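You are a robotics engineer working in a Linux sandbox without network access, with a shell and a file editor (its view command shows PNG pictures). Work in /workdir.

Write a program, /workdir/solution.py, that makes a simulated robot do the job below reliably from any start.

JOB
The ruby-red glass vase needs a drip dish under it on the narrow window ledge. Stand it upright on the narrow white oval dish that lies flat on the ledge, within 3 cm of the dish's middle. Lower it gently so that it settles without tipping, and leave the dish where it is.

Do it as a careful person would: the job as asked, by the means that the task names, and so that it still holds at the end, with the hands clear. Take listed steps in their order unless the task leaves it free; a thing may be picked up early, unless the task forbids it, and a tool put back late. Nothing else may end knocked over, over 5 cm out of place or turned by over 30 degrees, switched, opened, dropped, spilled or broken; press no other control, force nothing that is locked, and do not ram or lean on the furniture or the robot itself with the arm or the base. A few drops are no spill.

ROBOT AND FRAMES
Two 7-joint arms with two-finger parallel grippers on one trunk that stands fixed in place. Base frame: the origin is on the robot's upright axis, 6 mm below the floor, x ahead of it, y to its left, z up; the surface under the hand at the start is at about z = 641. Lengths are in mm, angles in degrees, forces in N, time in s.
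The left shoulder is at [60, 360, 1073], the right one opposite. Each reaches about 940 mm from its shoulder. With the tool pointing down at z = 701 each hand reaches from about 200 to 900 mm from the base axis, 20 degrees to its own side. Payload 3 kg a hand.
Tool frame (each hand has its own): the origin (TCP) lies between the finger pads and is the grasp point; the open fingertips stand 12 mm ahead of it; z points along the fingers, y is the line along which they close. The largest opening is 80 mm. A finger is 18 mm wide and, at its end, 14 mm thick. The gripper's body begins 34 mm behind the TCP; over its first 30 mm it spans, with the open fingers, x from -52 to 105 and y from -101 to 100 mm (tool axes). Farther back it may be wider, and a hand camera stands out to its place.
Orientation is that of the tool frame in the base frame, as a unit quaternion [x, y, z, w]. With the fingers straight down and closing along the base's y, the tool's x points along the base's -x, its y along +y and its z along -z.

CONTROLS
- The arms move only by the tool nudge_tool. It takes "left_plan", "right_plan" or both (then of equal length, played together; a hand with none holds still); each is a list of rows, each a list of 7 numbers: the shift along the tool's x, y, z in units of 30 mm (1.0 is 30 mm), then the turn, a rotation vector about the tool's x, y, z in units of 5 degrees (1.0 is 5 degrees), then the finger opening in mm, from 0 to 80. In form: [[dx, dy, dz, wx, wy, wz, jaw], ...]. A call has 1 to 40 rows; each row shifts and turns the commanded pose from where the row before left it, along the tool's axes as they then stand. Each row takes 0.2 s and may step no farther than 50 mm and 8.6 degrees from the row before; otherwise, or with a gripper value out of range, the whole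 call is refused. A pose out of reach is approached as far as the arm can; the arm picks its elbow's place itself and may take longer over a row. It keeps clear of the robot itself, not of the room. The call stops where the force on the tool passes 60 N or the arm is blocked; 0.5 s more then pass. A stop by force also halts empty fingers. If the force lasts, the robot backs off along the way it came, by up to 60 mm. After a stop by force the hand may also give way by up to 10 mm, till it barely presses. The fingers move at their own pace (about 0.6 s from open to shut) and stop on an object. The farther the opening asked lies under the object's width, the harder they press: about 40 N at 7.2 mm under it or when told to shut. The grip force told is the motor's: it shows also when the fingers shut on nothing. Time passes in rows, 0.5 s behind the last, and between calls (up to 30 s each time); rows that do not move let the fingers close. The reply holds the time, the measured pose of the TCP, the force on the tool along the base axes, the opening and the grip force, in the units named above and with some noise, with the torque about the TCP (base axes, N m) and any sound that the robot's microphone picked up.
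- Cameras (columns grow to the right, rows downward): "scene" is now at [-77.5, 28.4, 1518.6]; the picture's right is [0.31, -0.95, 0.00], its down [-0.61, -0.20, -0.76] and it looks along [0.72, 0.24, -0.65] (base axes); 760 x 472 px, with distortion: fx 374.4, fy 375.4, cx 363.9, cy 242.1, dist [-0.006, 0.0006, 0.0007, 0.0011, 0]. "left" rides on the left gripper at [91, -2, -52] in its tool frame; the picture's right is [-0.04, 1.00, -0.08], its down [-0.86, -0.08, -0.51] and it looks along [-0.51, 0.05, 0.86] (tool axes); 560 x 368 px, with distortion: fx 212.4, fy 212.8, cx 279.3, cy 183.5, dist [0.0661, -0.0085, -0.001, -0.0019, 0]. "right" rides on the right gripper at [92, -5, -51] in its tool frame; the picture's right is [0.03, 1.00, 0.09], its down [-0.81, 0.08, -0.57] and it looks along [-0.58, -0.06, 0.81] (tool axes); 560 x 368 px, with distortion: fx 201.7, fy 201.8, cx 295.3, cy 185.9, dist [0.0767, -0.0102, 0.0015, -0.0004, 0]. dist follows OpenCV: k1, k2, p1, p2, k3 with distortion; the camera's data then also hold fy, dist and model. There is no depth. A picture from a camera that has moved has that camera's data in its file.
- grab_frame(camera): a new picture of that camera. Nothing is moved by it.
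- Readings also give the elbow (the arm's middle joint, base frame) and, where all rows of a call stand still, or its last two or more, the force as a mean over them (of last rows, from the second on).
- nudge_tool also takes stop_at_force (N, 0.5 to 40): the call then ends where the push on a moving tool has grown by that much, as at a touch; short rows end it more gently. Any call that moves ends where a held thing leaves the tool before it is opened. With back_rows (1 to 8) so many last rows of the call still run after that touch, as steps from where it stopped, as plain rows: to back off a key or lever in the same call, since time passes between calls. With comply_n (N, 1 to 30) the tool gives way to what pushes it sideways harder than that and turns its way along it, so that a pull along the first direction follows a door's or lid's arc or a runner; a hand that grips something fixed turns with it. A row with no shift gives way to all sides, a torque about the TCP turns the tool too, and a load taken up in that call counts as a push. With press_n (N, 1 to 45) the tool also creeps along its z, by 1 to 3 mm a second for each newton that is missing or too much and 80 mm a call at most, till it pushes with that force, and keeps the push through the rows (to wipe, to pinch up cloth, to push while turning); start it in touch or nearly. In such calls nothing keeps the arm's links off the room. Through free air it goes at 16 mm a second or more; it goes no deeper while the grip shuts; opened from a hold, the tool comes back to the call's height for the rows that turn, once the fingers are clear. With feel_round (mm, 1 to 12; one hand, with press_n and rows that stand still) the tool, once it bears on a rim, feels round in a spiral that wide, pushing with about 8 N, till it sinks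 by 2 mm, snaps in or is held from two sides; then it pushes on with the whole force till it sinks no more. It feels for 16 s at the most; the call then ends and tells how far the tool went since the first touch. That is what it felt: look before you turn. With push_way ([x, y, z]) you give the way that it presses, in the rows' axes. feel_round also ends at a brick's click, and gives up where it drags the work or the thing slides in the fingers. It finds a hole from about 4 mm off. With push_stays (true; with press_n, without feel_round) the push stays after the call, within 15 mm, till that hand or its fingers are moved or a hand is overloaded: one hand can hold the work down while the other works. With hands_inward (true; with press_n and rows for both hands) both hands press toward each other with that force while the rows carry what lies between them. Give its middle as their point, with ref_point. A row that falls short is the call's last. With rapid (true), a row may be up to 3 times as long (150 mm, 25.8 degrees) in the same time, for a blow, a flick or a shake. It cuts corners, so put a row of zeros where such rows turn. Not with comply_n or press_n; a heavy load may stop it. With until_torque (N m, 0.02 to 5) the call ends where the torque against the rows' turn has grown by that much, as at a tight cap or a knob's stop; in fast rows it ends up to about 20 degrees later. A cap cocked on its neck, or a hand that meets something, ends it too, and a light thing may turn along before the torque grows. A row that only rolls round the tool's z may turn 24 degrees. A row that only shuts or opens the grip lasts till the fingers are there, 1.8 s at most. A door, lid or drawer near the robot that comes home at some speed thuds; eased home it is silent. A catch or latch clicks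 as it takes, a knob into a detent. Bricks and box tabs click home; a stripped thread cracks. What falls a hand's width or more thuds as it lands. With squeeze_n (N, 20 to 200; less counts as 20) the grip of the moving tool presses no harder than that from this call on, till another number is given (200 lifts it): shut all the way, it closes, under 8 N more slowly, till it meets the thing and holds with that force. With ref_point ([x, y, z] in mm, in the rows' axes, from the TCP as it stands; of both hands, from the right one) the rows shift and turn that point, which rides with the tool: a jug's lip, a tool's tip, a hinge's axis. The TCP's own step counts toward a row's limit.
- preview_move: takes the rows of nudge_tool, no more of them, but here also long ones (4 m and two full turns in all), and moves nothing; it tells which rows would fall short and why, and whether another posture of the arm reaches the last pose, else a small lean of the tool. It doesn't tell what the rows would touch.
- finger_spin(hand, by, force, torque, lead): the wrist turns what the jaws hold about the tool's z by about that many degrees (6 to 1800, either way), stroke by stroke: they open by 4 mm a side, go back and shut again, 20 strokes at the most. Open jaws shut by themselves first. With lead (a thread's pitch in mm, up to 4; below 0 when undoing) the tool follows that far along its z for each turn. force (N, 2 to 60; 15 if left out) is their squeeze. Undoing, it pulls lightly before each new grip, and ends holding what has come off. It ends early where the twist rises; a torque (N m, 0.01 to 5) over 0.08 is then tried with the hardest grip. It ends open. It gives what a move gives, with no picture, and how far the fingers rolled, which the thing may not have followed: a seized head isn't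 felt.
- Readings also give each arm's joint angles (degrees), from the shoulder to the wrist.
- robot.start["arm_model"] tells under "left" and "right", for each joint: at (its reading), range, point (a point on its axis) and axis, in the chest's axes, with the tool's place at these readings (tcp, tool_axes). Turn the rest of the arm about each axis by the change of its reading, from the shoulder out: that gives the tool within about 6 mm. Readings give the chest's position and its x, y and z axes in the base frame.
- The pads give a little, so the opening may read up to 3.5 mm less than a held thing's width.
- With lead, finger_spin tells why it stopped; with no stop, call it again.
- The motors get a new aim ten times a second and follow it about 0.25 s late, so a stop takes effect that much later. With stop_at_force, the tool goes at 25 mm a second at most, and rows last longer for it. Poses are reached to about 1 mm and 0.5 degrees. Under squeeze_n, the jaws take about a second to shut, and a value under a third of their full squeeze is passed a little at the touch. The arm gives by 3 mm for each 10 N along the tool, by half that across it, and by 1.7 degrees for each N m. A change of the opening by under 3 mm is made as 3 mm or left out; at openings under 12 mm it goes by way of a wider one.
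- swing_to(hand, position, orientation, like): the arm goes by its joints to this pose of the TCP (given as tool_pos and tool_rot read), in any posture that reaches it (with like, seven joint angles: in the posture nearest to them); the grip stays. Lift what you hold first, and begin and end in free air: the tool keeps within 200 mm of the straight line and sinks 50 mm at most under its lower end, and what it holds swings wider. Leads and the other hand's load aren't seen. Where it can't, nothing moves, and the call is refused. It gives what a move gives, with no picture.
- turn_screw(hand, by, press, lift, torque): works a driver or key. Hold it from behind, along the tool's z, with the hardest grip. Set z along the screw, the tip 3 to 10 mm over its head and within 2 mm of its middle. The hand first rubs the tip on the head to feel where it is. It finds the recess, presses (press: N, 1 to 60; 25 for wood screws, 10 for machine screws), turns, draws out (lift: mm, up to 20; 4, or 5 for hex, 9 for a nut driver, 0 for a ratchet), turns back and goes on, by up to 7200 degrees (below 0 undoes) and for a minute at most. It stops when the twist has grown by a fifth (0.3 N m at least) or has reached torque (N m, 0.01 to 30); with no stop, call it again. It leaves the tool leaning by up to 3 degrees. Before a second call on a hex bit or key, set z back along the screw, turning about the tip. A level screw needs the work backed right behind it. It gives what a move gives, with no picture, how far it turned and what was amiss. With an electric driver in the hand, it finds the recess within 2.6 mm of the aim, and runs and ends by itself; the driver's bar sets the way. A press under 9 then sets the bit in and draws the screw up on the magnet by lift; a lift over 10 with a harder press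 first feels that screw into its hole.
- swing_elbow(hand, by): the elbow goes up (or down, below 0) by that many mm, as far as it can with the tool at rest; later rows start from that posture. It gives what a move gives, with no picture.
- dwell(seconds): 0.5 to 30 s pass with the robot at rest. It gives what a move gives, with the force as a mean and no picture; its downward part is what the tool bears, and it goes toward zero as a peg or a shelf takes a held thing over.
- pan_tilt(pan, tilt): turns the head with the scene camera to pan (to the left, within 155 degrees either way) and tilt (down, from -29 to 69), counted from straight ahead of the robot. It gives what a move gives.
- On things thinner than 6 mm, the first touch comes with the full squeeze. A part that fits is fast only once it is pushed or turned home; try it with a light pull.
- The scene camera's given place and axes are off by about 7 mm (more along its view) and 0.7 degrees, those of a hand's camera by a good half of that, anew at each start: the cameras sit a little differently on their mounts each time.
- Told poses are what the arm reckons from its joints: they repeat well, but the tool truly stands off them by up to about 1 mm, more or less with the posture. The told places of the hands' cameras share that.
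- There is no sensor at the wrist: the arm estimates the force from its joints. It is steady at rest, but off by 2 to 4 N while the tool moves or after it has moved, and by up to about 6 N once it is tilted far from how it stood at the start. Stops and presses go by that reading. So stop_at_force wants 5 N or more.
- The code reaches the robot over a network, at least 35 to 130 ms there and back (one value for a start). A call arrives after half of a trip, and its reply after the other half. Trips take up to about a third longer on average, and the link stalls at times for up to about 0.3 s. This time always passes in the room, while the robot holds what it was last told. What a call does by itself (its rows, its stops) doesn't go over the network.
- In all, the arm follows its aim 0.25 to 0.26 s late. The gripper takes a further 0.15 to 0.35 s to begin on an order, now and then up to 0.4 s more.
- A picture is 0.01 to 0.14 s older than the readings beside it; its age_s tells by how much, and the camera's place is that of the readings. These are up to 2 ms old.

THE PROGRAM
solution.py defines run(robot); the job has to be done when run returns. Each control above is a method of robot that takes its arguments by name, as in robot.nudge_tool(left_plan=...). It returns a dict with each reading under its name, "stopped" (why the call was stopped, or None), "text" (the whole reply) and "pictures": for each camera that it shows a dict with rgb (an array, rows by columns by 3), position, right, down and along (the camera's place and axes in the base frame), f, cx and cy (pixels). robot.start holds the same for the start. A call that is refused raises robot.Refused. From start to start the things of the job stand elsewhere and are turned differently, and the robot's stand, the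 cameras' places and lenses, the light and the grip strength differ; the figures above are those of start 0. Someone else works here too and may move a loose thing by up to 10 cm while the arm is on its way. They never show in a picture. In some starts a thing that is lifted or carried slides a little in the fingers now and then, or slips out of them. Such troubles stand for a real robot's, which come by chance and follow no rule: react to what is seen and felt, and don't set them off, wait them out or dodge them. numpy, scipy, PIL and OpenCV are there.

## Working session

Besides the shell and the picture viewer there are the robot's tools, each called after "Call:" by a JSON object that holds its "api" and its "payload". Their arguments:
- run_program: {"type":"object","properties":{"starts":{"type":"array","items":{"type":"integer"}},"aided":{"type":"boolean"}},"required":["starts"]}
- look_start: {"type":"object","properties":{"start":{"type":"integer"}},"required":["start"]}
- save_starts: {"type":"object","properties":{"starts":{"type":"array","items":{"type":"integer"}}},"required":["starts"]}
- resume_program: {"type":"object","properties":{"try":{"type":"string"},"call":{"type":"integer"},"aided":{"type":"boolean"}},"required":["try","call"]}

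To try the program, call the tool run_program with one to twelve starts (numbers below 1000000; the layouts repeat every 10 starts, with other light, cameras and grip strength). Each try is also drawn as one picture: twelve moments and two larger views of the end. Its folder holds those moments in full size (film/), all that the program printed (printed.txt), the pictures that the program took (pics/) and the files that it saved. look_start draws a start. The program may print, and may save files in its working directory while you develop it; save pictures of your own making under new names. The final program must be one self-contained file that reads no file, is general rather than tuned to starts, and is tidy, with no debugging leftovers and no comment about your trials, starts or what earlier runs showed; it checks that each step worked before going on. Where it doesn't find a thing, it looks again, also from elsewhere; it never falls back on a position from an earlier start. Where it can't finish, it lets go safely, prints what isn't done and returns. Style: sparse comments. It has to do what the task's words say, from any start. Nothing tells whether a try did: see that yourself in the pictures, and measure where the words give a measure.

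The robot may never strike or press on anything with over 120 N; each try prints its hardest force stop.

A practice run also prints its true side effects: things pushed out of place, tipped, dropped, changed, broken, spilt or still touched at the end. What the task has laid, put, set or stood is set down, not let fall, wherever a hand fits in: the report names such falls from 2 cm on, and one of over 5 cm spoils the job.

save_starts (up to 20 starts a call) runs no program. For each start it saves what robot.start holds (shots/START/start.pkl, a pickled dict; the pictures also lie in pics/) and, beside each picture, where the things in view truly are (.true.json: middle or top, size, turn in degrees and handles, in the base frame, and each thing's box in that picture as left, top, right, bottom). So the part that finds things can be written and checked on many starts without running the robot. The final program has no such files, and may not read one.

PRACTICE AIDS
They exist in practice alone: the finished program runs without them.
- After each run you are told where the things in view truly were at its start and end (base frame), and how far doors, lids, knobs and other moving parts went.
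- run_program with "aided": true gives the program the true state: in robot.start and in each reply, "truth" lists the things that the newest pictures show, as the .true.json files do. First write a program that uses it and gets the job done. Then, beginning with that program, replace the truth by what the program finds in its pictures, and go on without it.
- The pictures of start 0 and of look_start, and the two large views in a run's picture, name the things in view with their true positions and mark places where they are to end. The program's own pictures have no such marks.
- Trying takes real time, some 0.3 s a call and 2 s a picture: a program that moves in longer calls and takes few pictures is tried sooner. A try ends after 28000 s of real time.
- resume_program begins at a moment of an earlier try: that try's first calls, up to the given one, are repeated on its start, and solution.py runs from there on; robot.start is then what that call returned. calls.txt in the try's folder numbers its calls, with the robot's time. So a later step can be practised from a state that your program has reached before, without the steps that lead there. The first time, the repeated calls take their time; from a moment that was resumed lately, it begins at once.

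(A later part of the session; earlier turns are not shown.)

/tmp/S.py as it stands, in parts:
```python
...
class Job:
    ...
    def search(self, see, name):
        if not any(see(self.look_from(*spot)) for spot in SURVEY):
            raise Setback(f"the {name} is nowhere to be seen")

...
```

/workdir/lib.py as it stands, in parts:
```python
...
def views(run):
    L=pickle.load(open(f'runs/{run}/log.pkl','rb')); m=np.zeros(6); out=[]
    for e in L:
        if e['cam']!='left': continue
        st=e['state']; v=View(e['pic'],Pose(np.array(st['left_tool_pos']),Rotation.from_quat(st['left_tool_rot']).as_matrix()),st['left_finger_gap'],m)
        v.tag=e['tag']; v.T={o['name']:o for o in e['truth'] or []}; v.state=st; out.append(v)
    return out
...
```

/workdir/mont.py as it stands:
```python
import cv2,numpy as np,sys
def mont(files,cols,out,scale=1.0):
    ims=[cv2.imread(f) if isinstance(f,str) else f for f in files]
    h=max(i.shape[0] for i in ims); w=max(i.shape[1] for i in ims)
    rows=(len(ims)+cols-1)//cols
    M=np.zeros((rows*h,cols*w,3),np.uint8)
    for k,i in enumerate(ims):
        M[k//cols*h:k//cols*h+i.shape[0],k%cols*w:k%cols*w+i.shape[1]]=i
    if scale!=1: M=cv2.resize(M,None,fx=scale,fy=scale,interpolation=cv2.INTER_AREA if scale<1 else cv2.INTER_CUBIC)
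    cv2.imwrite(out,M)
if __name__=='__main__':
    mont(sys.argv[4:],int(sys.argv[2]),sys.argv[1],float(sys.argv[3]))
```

```bash
cd /workdir && cut -c1-330 runs/005_start30/log.txt | sed -n '/grasp/,$p' | head -42; grep -h "set_down/lower" runs/005_*/log.txt | cut -c1-130 | awk 'NR%2==0'
```

```text
59.1 grasp/set_jaw [557.3, 44.3, 756.7] F[1.5, 0.1, 0.1] gap 55.4 42.8 q[19, 38, 11, 119, -34, 19, 62] None
      est vase ([557.4, 44.1, 639.1], 0.0) dish ([584.1, 180.1, 638.7], 0.0) held ([557.4, 44.1, 639.1], 0.0) lean 8 z 638.7
  #14 look grasp/check_hold [('ruby', [557.0, 44.0, 708.0], 0, 641.0), ('sand', [583.0, 180.0, 651.0], 0, 641.0)]
      est vase ([557.4, 44.1, 639.1], 0.0) dish ([584.1, 180.1, 638.7], 0.0) held ([557.9, 44.4, 640.0], 0.3) lean 8 z 638.7
61.9 carry [558.3, 44.2, 789.7] F[0.0, -1.0, 1.9] gap 15.7 0.1 q[18, 34, 13, 121, -31, 22, 60] stopped in row 8 (left hand): the force on the tool passed its limit at 60 N (the readings are from after the stop); the commanded pose is now the measured one
      est vase ([557.4, 44.1, 639.1], 0.0) dish ([584.1, 180.1, 638.7], 0.0) held None lean 8 z 638.7
63.9 withdraw/set_jaw [558.1, 44.1, 788.5] F[-0.1, -1.0, 2.3] gap 80.0 0.1 q[18, 34, 13, 121, -31, 22, 60] None
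67.5 withdraw [547.7, 44.7, 863.3] F[0.5, 0.5, 0.2] gap 80.0 0.0 q[14, 23, 18, 125, -25, 28, 55] None
  #15 look stands_on_dish [('ruby', [559.0, 42.0, 708.0], 0, 641.0), ('sand', [583.0, 180.0, 651.0], 0, 641.0)]
      est vase ([559.5, 42.8, 638.7], 0.0) dish ([584.1, 180.1, 638.7], 0.0) held None lean 8 z 638.7
69.7 approach/travel [547.6, 44.3, 953.5] F[1.2, -1.3, -0.5] gap 80.0 0.1 q[11, 12, 23, 124, -15, 38, 48] None
70.6 approach/travel [534.6, 41.8, 954.2] F[0.4, -0.6, 0.2] gap 80.0 0.0 q[11, 11, 23, 126, -14, 38, 47] None
71.5 approach/travel [534.3, 41.8, 930.2] F[0.6, -0.7, 2.3] gap 80.0 0.0 q[12, 14, 22, 126, -18, 36, 50] None
  #16 look approach [('ruby', [559.0, 42.0, 708.0], 0, 641.0), ('sand', [583.0, 180.0, 651.0], 0, 641.0)]
      est vase ([559.9, 42.4, 638.7], 0.0) dish ([584.1, 180.1, 638.7], 0.0) held None lean 8 z 638.7
74.9 approach [544.8, 41.1, 864.9] F[-0.8, -1.3, 1.3] gap 80.0 0.0 q[15, 22, 18, 125, -24, 29, 54] None
  #17 look approach [('ruby', [559.0, 42.0, 708.0], 0, 641.0), ('sand', [583.0, 180.0, 651.0], 0, 641.0)]
      est vase ([559.9, 42.9, 638.7], 0.0) dish ([584.1, 180.1, 638.7], 0.0) held None lean 8 z 638.7
77.8 approach [551.2, 42.9, 811.6] F[-0.7, -0.3, 0.5] gap 80.0 0.1 q[16, 30, 15, 122, -30, 24, 59] None
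  #18 look approach [('ruby', [559.0, 42.0, 708.0], 0, 641.0), ('sand', [583.0, 180.0, 651.0], 0, 641.0)]
      est vase ([557.2, 44.0, 639.5], 0.0) dish ([583.7, 180.4, 638.8], 0.0) held None lean 8 z 638.8
81.3 approach [556.9, 44.1, 757.5] F[1.3, -3.0, 1.0] gap 80.0 0.1 q[19, 38, 11, 119, -33, 20, 61] None
  #19 look approach [('ruby', [559.0, 42.0, 708.0], 0, 641.0), ('sand', [583.0, 180.0, 651.0], 0, 641.0)]
82.8 approach [557.0, 44.4, 757.6] F[1.0, -2.5, 0.8] gap 80.0 0.0 q[19, 38, 11, 119, -33, 20, 61] None
84.9 grasp/set_jaw [556.9, 44.1, 757.5] F[1.3, -2.7, 0.9] gap 53.9 42.8 q[19, 38, 11, 119, -33, 20, 61] None
      est vase ([557.2, 44.0, 639.5], 0.0) dish ([583.7, 180.4, 638.8], 0.0) held ([557.2, 44.0, 639.5], 0.0) lean 8 z 638.8
  #20 look grasp/check_hold [('ruby', [559.0, 43.0, 709.0], 1, 640.0), ('sand', [583.0, 180.0, 651.0], 0, 641.0)]
      est vase ([557.2, 44.0, 639.5], 0.0) dish ([583.7, 180.4, 638.8], 0.0) held ([560.1, 43.1, 640.0], 0.3) lean 8 z 638.8
87.3 carry [557.3, 44.5, 787.9] F[0.5, -2.3, -2.1] gap 53.9 43.0 q[18, 34, 13, 121, -31, 22, 59] None
      est vase ([557.2, 44.0, 639.5], 0.0) dish ([583.7, 180.4, 638.8], 0.0) held ([560.7, 43.2, 670.4], 0.5) lean 8 z 638.8
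  #21 look carry/check_hold [('ruby', [559.0, 44.0, 739.0], 1, 671.0), ('sand', [583.0, 180.0, 651.0], 0, 641.0)]
      est vase ([557.2, 44.0, 639.5], 0.0) dish ([583.7, 180.4, 638.8], 0.0) held ([559.6, 43.2, 669.9], 0.5) lean 8 z 638.8
  #22 look carry/check_hold [('ruby', [559.0, 44.0, 739.0], 1, 670.0), ('sand', [583.0, 180.0, 651.0], 0, 641.0)]
      est vase ([557.2, 44.0, 639.5], 0.0) dish ([583.7, 180.4, 638.8], 0.0) held ([559.5, 43.2, 669.9], 0.5) lean 8 z 638.8
88.4 carry/carry_to [556.4, 43.0, 786.6] F[0.5, -0.2, -3.1] gap 53.9 42.9 q[19, 34, 13, 120, -32, 23, 60] None
      est vase ([557.2, 44.0, 639.5], 0.0) dish ([583.7, 180.4, 638.8], 0.0) held ([558.8, 43.3, 668.6], 0.3) lean 8 z 638.8
94.5 carry/carry_to [581.1, 181.3, 785.6] F[1.3, -0.1, -2.0] gap 53.9 43.1 q[5, 30, 11, 129, -31, 16, 46] None
      est vase ([557.2, 44.0, 639.5], 0.0) dish ([583.7, 180.4, 638.8], 0.0) held ([583.5, 181.4, 667.6], 0.2) lean 8 z 638.8
  #23 look carry/check_hold [('ruby', [584.0, 181.0, 736.0], 0, 669.0), ('sand', [583.0, 180.0, 651.0], 0, 641.0)]
      est vase ([557.2, 44.0, 639.5], 0.0) dish ([583.7, 180.4, 638.8], 0.0) held ([583.9, 181.6, 668.0], 0.2) lean 8 z 638.8
95.5 set_down/carry_to [580.7, 180.7, 783.4] F[1.9, 0.7, -2.0] gap 53.9 42.7 q[5, 30, 11, 129, -31, 15, 46] None
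      est vase ([557.2, 44.0, 639.5], 0.0) dish ([583.7, 180.4, 638.8], 0.0) held ([584.0, 180.3, 665.8], 0.2) lean 8 z 638.8
101.0 set_down/lower [580.7, 180.8, 762.5] F[0.2, 0.0, -2.5] gap 53.9 43.2 q[6, 33, 10, 127, -35, 14, 50] stopped in row 11 (left 
90.2 set_down/lower [666.3, 245.0, 761.5] F[-0.2, -0.2, -2.0] gap 54.3 38.6 q[26, 43, -22, 119, -52, -8, 72] stopped in row 13 (le
75.2 set_down/lower [619.1, 299.6, 755.2] F[0.0, -1.5, -2.7] gap 55.7 22.2 q[-6, 35, 9, 126, -31, 12, 35] stopped in row 11 (left 
63.3 set_down/lower [563.0, 212.4, 760.9] F[-0.5, 0.9, -3.0] gap 55.9 46.9 q[1, 32, 10, 132, -40, 11, 46] stopped in row 13 (left 
64.3 set_down/lower [654.8, 207.8, 754.0] F[-1.1, -1.8, -3.4] gap 55.2 53.6 q[5, 40, 7, 116, -40, 12, 54] stopped in row 16 (left 
83.4 set_down/lower [591.1, 324.5, 774.0] F[-1.1, 2.1, -1.5] gap 56.7 51.7 q[10, 30, -9, 131, -57, 12, 104] stopped in row 13 (lef
65.8 set_down/lower [519.5, 285.5, 756.8] F[-1.5, -0.7, -1.9] gap 55.6 62.2 q[-2, 27, 4, 142, -44, 4, 52] stopped in row 9 (left h
64.3 set_down/lower [645.5, 149.2, 764.5] F[-0.3, 0.1, -1.8] gap 55.8 48.0 q[11, 40, 8, 113, -24, 23, 51] stopped in row 12 (left 
81.4 set_down/lower [627.2, 149.9, 765.2] F[-1.2, 0.0, -2.6] gap 54.4 24.9 q[4, 39, 14, 117, -32, 20, 39] stopped in row 12 (left 
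74.8 set_down/lower [589.9, -31.4, 756.3] F[1.5, -1.1, -3.1] gap 54.9 65.9 q[24, 46, 13, 103, -30, 28, 58] stopped in row 12 (left
```

View /workdir/runs/005_start30/film.png

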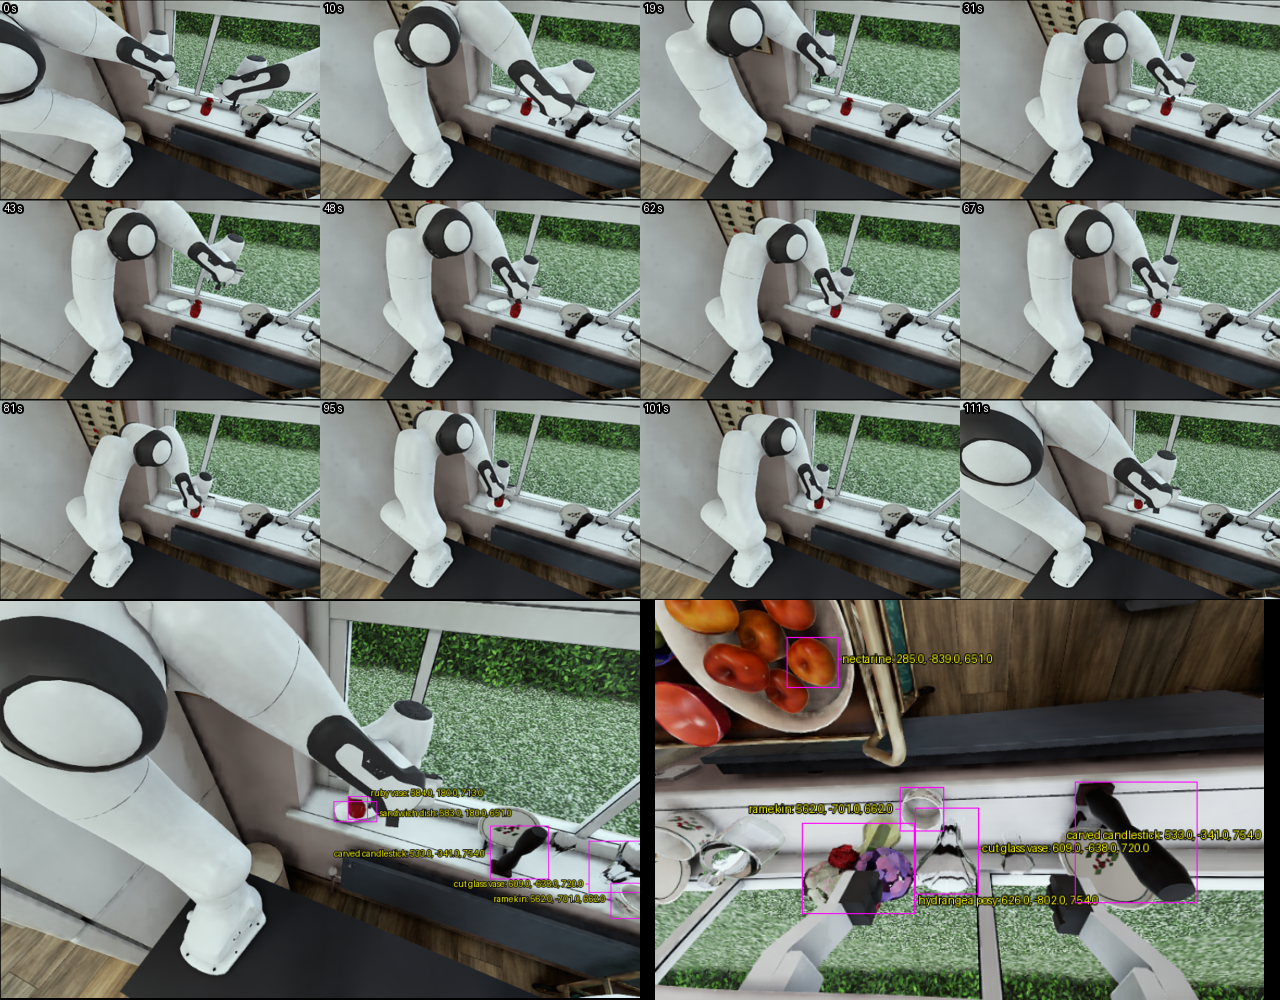

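```bash
cd /workdir && cat > ana.py <<'E'
import sys,re,glob,numpy as np,pickle
np.set_printoptions(precision=1,suppress=True,linewidth=220)
for f in sorted(glob.glob(f'runs/{sys.argv[1]}_*/log.txt')):
    L=open(f).read().split('\n'); out=[]; est=None; tcp=None
    for i,l in enumerate(L):
        if re.match(r'\d',l): tcp=eval(re.search(r'\[.*?\]',l).group())
        if 'est vase' in l: est=l
        if 'check_hold' in l and 'ruby' in l:
            T={t[0]:t for t in eval(l[l.index('['):])}
            e=L[i+1] if 'est vase' in L[i+1] else est
            h=eval(re.search(r'held (.*) lean',e).group(1)); d=eval(re.search(r'dish (.*) held',e).group(1))
            if h: out.append(f"{np.array(h[0])-T['ruby'][1]+[0,0,67.6]} t{h[1]}/{T['ruby'][2]} g{tcp[2]-T['ruby'][1][2]+67.6:.0f}")
            if 'sand' in T: de=np.array(d[0])-T['sand'][1]+[0,0,10.1]
    print(f[5:-8],'dish',de,'|',' '.join(out[:1]+out[-3:]))
E
python3 ana.py 005; grep -B3 -A3 "left the tool" runs/003_start7/*.txt | cut -c1-300 | head -12
```

```text
005_start30 dish [ 0.7  0.4 -2.1] | [ 0.9  0.4 -0.4] t0.3/0 g116 [ 0.5 -0.8 -1.5] t0.5/1 g116 [-0.1  0.6 -0.4] t0.2/0 g117 [ 0.5 -0.1 -1.2] t0.4/1 g116
005_start31 dish [ 0.4  0.2 -1.2] | [0.  0.5 0.1] t0.2/0 g118 [ 0.6  0.7 -0.6] t0.4/0 g117 [1.2 0.  0.2] t0.1/0 g118 [1.  0.3 0.2] t0.1/0 g118
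005_start32 dish [-0.5 -0.4 -2.1] | [-0.5  0.6 -0.8] t0.4/0 g116 [-0.5 -0.7  0.1] t0.3/0 g117 [ 0.3  0.2 -1.4] t0.1/1 g116 [ 0.8 -0.5 -0.8] t0.3/1 g117
005_start33 dish [-0.2  0.2 -1.6] | [ 1.2  1.1 -4.7] t0.6/0 g117 [ 0.5  0.4 -2.6] t0.1/0 g116 [-0.1 -0.2 -1.9] t0.3/0 g117 [-0.4  0.2 -2.3] t0.1/0 g116
005_start34 dish [ 0.3  0.2 -0.8] | [ 0.1 -0.2 -1.6] t0.1/0 g116 [-0.2  0.2 -2.1] t0.5/1 g116 [ 0.6 -1.  -2.6] t0.5/1 g116 [ 0.4 -0.2 -1.7] t0.3/0 g117
005_start35 dish [-0.9 -0.5 -1.1] | [-0.9 -0.8 -0.8] t0.2/0 g117 [ 0.7 -0.6 -0.5] t0.5/0 g134 [-1.2  0.2 -0. ] t0.4/0 g134 [-0.8 -1.2  0.2] t0.2/0 g135
005_start36 dish [ 1.8  0.1 -1.3] | [ 0.6  0.9 -1.5] t0.2/0 g116 [ 0.4  0.9 -1.6] t0.3/0 g116 [ 1.3  0.4 -1.3] t0.2/0 g116 [ 0.4  1.  -1.4] t0.1/0 g116
005_start37 dish [-0.2 -0.1 -2.3] | [ 0.6  0.4 -1.7] t0.3/0 g117 [-0.4  0.4 -1.6] t0.4/1 g117 [ 0.1  0.3 -1.4] t0.2/0 g117 [-0.2  0.5 -1.5] t0.5/1 g117
005_start38 dish [-0.4  0.6 -2. ] | [-0.1  0.9 -1.3] t0.1/0 g116 [ 0.   0.9 -1.2] t0.2/0 g116 [-0.5  0.7 -1.1] t0.6/0 g116 [ 0.3  0.6 -0.7] t0.0/0 g117
005_start39 dish [-1.5 -0.6 -2.4] | [-1.8 -0.5 -1.5] t0.8/0 g117 [-2.6 -0.5 -1.2] t1.0/0 g117 [-1.2  0.4 -1.5] t0.3/1 g117 [-1.7 -0.4 -1.6] t0.1/0 g117
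runs/003_start7/printed.txt-move left [ 594. -172.  772.] err [ 0.5  0.7 -0.9] 0.33 None [-2.6, 0.7, -5.4] 54.8 25.8 [39.8, 54.7, 6.2, 85.4, -39.3, 26.0, 64.4] [] 16.0
runs/003_start7/printed.txt-    lift [([596.0, -171.0, 721.0], 0, [653.0, 789.0]), ([646.0, 149.0, 653.0], 0, [642.0, 663.0])] [-0.09, -0.25, -0.17] []
runs/003_start7/printed.txt-[-2.3, 0.4, -5.4]
runs/003_start7/printed.txt:move left [ 594. -172.  792.] err [-0.2 -0.2  0.6] 0.2 stopped in row 3 (left hand): the held thing left the tool; the commanded pose is now the measured one [-2.9, -1.4, -1.5] 44.8 0.1 [39.2, 52.0, 7.1, 87.0, -38.8, 26.9, 63.1] [] 18.9
runs/003_start7/printed.txt-    lift [([595.0, -173.0, 710.0], 0, [642.0, 778.0]), ([646.0, 149.0, 653.0], 0, [642.0, 663.0])] [-0.01, -0.29, 0.07] []
runs/003_start7/printed.txt-move left [619. -11. 792.] err [-0.2 -0.7  0.1] 0.19 None [-0.8, -1.8, -1.5] 0.0 18.8 [32.6, 40.8, -0.8, 108.4, -41.7, 14.9, 67.5] [] 21.5
runs/003_start7/printed.txt-    mid [([595.0, -169.0, 710.0], 0, [642.0, 778.0]), ([646.0, 149.0, 653.0], 0, [642.0, 663.0])] [0.16, -0.18, 0.0] []
```

```bash
cd /workdir && cut -c1-230 runs/005_start35/log.txt | sed -n '/grasp/,$p' | grep -v "est vase" | head -16; cat > t1.py <<'E'
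from lib import *
r='005_start35'; VS=[v for v in views(r) if 'check_hold' in v.tag]
mont([np.asarray(v.picture['rgb'])[...,::-1].copy() for v in VS[1:4]],3,'v/a.jpg')
E
python3 t1.py
```

```text
50.9 grasp/set_jaw [641.5, -125.2, 751.9] F[-1.0, 1.1, 0.8] gap 55.6 51.9 q[29, 60, 15, 79, -47, 34, 74] None
  #10 look grasp/check_hold [('ruby', [643.0, -124.0, 702.0], 0, 635.0), ('sand', [591.0, 326.0, 645.0], 0, 635.0)]
52.7 carry [641.6, -125.3, 767.4] F[0.7, 0.2, -3.8] gap 55.6 52.4 q[29, 58, 15, 81, -46, 35, 74] None
  #11 look carry/check_hold [('ruby', [643.0, -124.0, 718.0], 0, 650.0), ('sand', [591.0, 326.0, 645.0], 0, 635.0)]
66.0 carry/carry_to [607.5, 181.4, 769.2] F[-1.8, 0.3, -0.4] gap 56.7 51.7 q[11, 35, 1, 123, -65, 5, 76] None
67.2 carry/carry_to [605.9, 180.2, 781.2] F[-1.9, 0.9, -2.8] gap 56.7 51.5 q[11, 33, 1, 125, -64, 5, 76] None
  #12 look carry/check_hold [('ruby', [607.0, 181.0, 715.0], 0, 647.0), ('sand', [591.0, 326.0, 645.0], 0, 635.0)]
68.8 carry/carry_to [606.9, 180.3, 798.2] F[-1.3, 0.3, -4.7] gap 56.7 51.7 q[7, 31, 5, 126, -60, 8, 71] None
75.2 carry/carry_to [589.9, 323.7, 798.7] F[-0.1, 0.6, -2.0] gap 56.7 51.8 q[8, 25, -6, 133, -55, 15, 100] None
  #13 look carry/check_hold [('ruby', [591.0, 325.0, 732.0], 0, 664.0), ('sand', [591.0, 326.0, 645.0], 0, 635.0)]
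77.0 set_down/carry_to [590.0, 323.6, 794.7] F[-1.0, 0.5, -0.2] gap 56.7 51.7 q[8, 26, -7, 132, -55, 14, 101] None
79.8 set_down/lower [591.3, 325.0, 780.0] F[-1.4, 1.2, 0.3] gap 56.7 51.9 q[9, 28, -8, 131, -56, 13, 103] None
  #14 look set_down/check_hold [('ruby', [592.0, 326.0, 713.0], 0, 645.0), ('sand', [591.0, 326.0, 645.0], 0, 635.0)]
83.4 set_down/lower [591.1, 324.5, 774.0] F[-1.1, 2.1, -1.5] gap 56.7 51.7 q[10, 30, -9, 131, -57, 12, 104] stopped in row 13 (left hand): the force on the tool changed by as much as was asked; the commanded pose now lies on the r
  #15 look set_down/check_hold [('ruby', [592.0, 325.0, 707.0], 0, 640.0), ('sand', [591.0, 325.0, 645.0], 0, 635.0)]
85.0 withdraw/set_jaw [591.2, 324.5, 774.2] F[-1.8, 1.4, 0.9] gap 79.7 0.0 q[10, 30, -9, 131, -57, 12, 104] None
```

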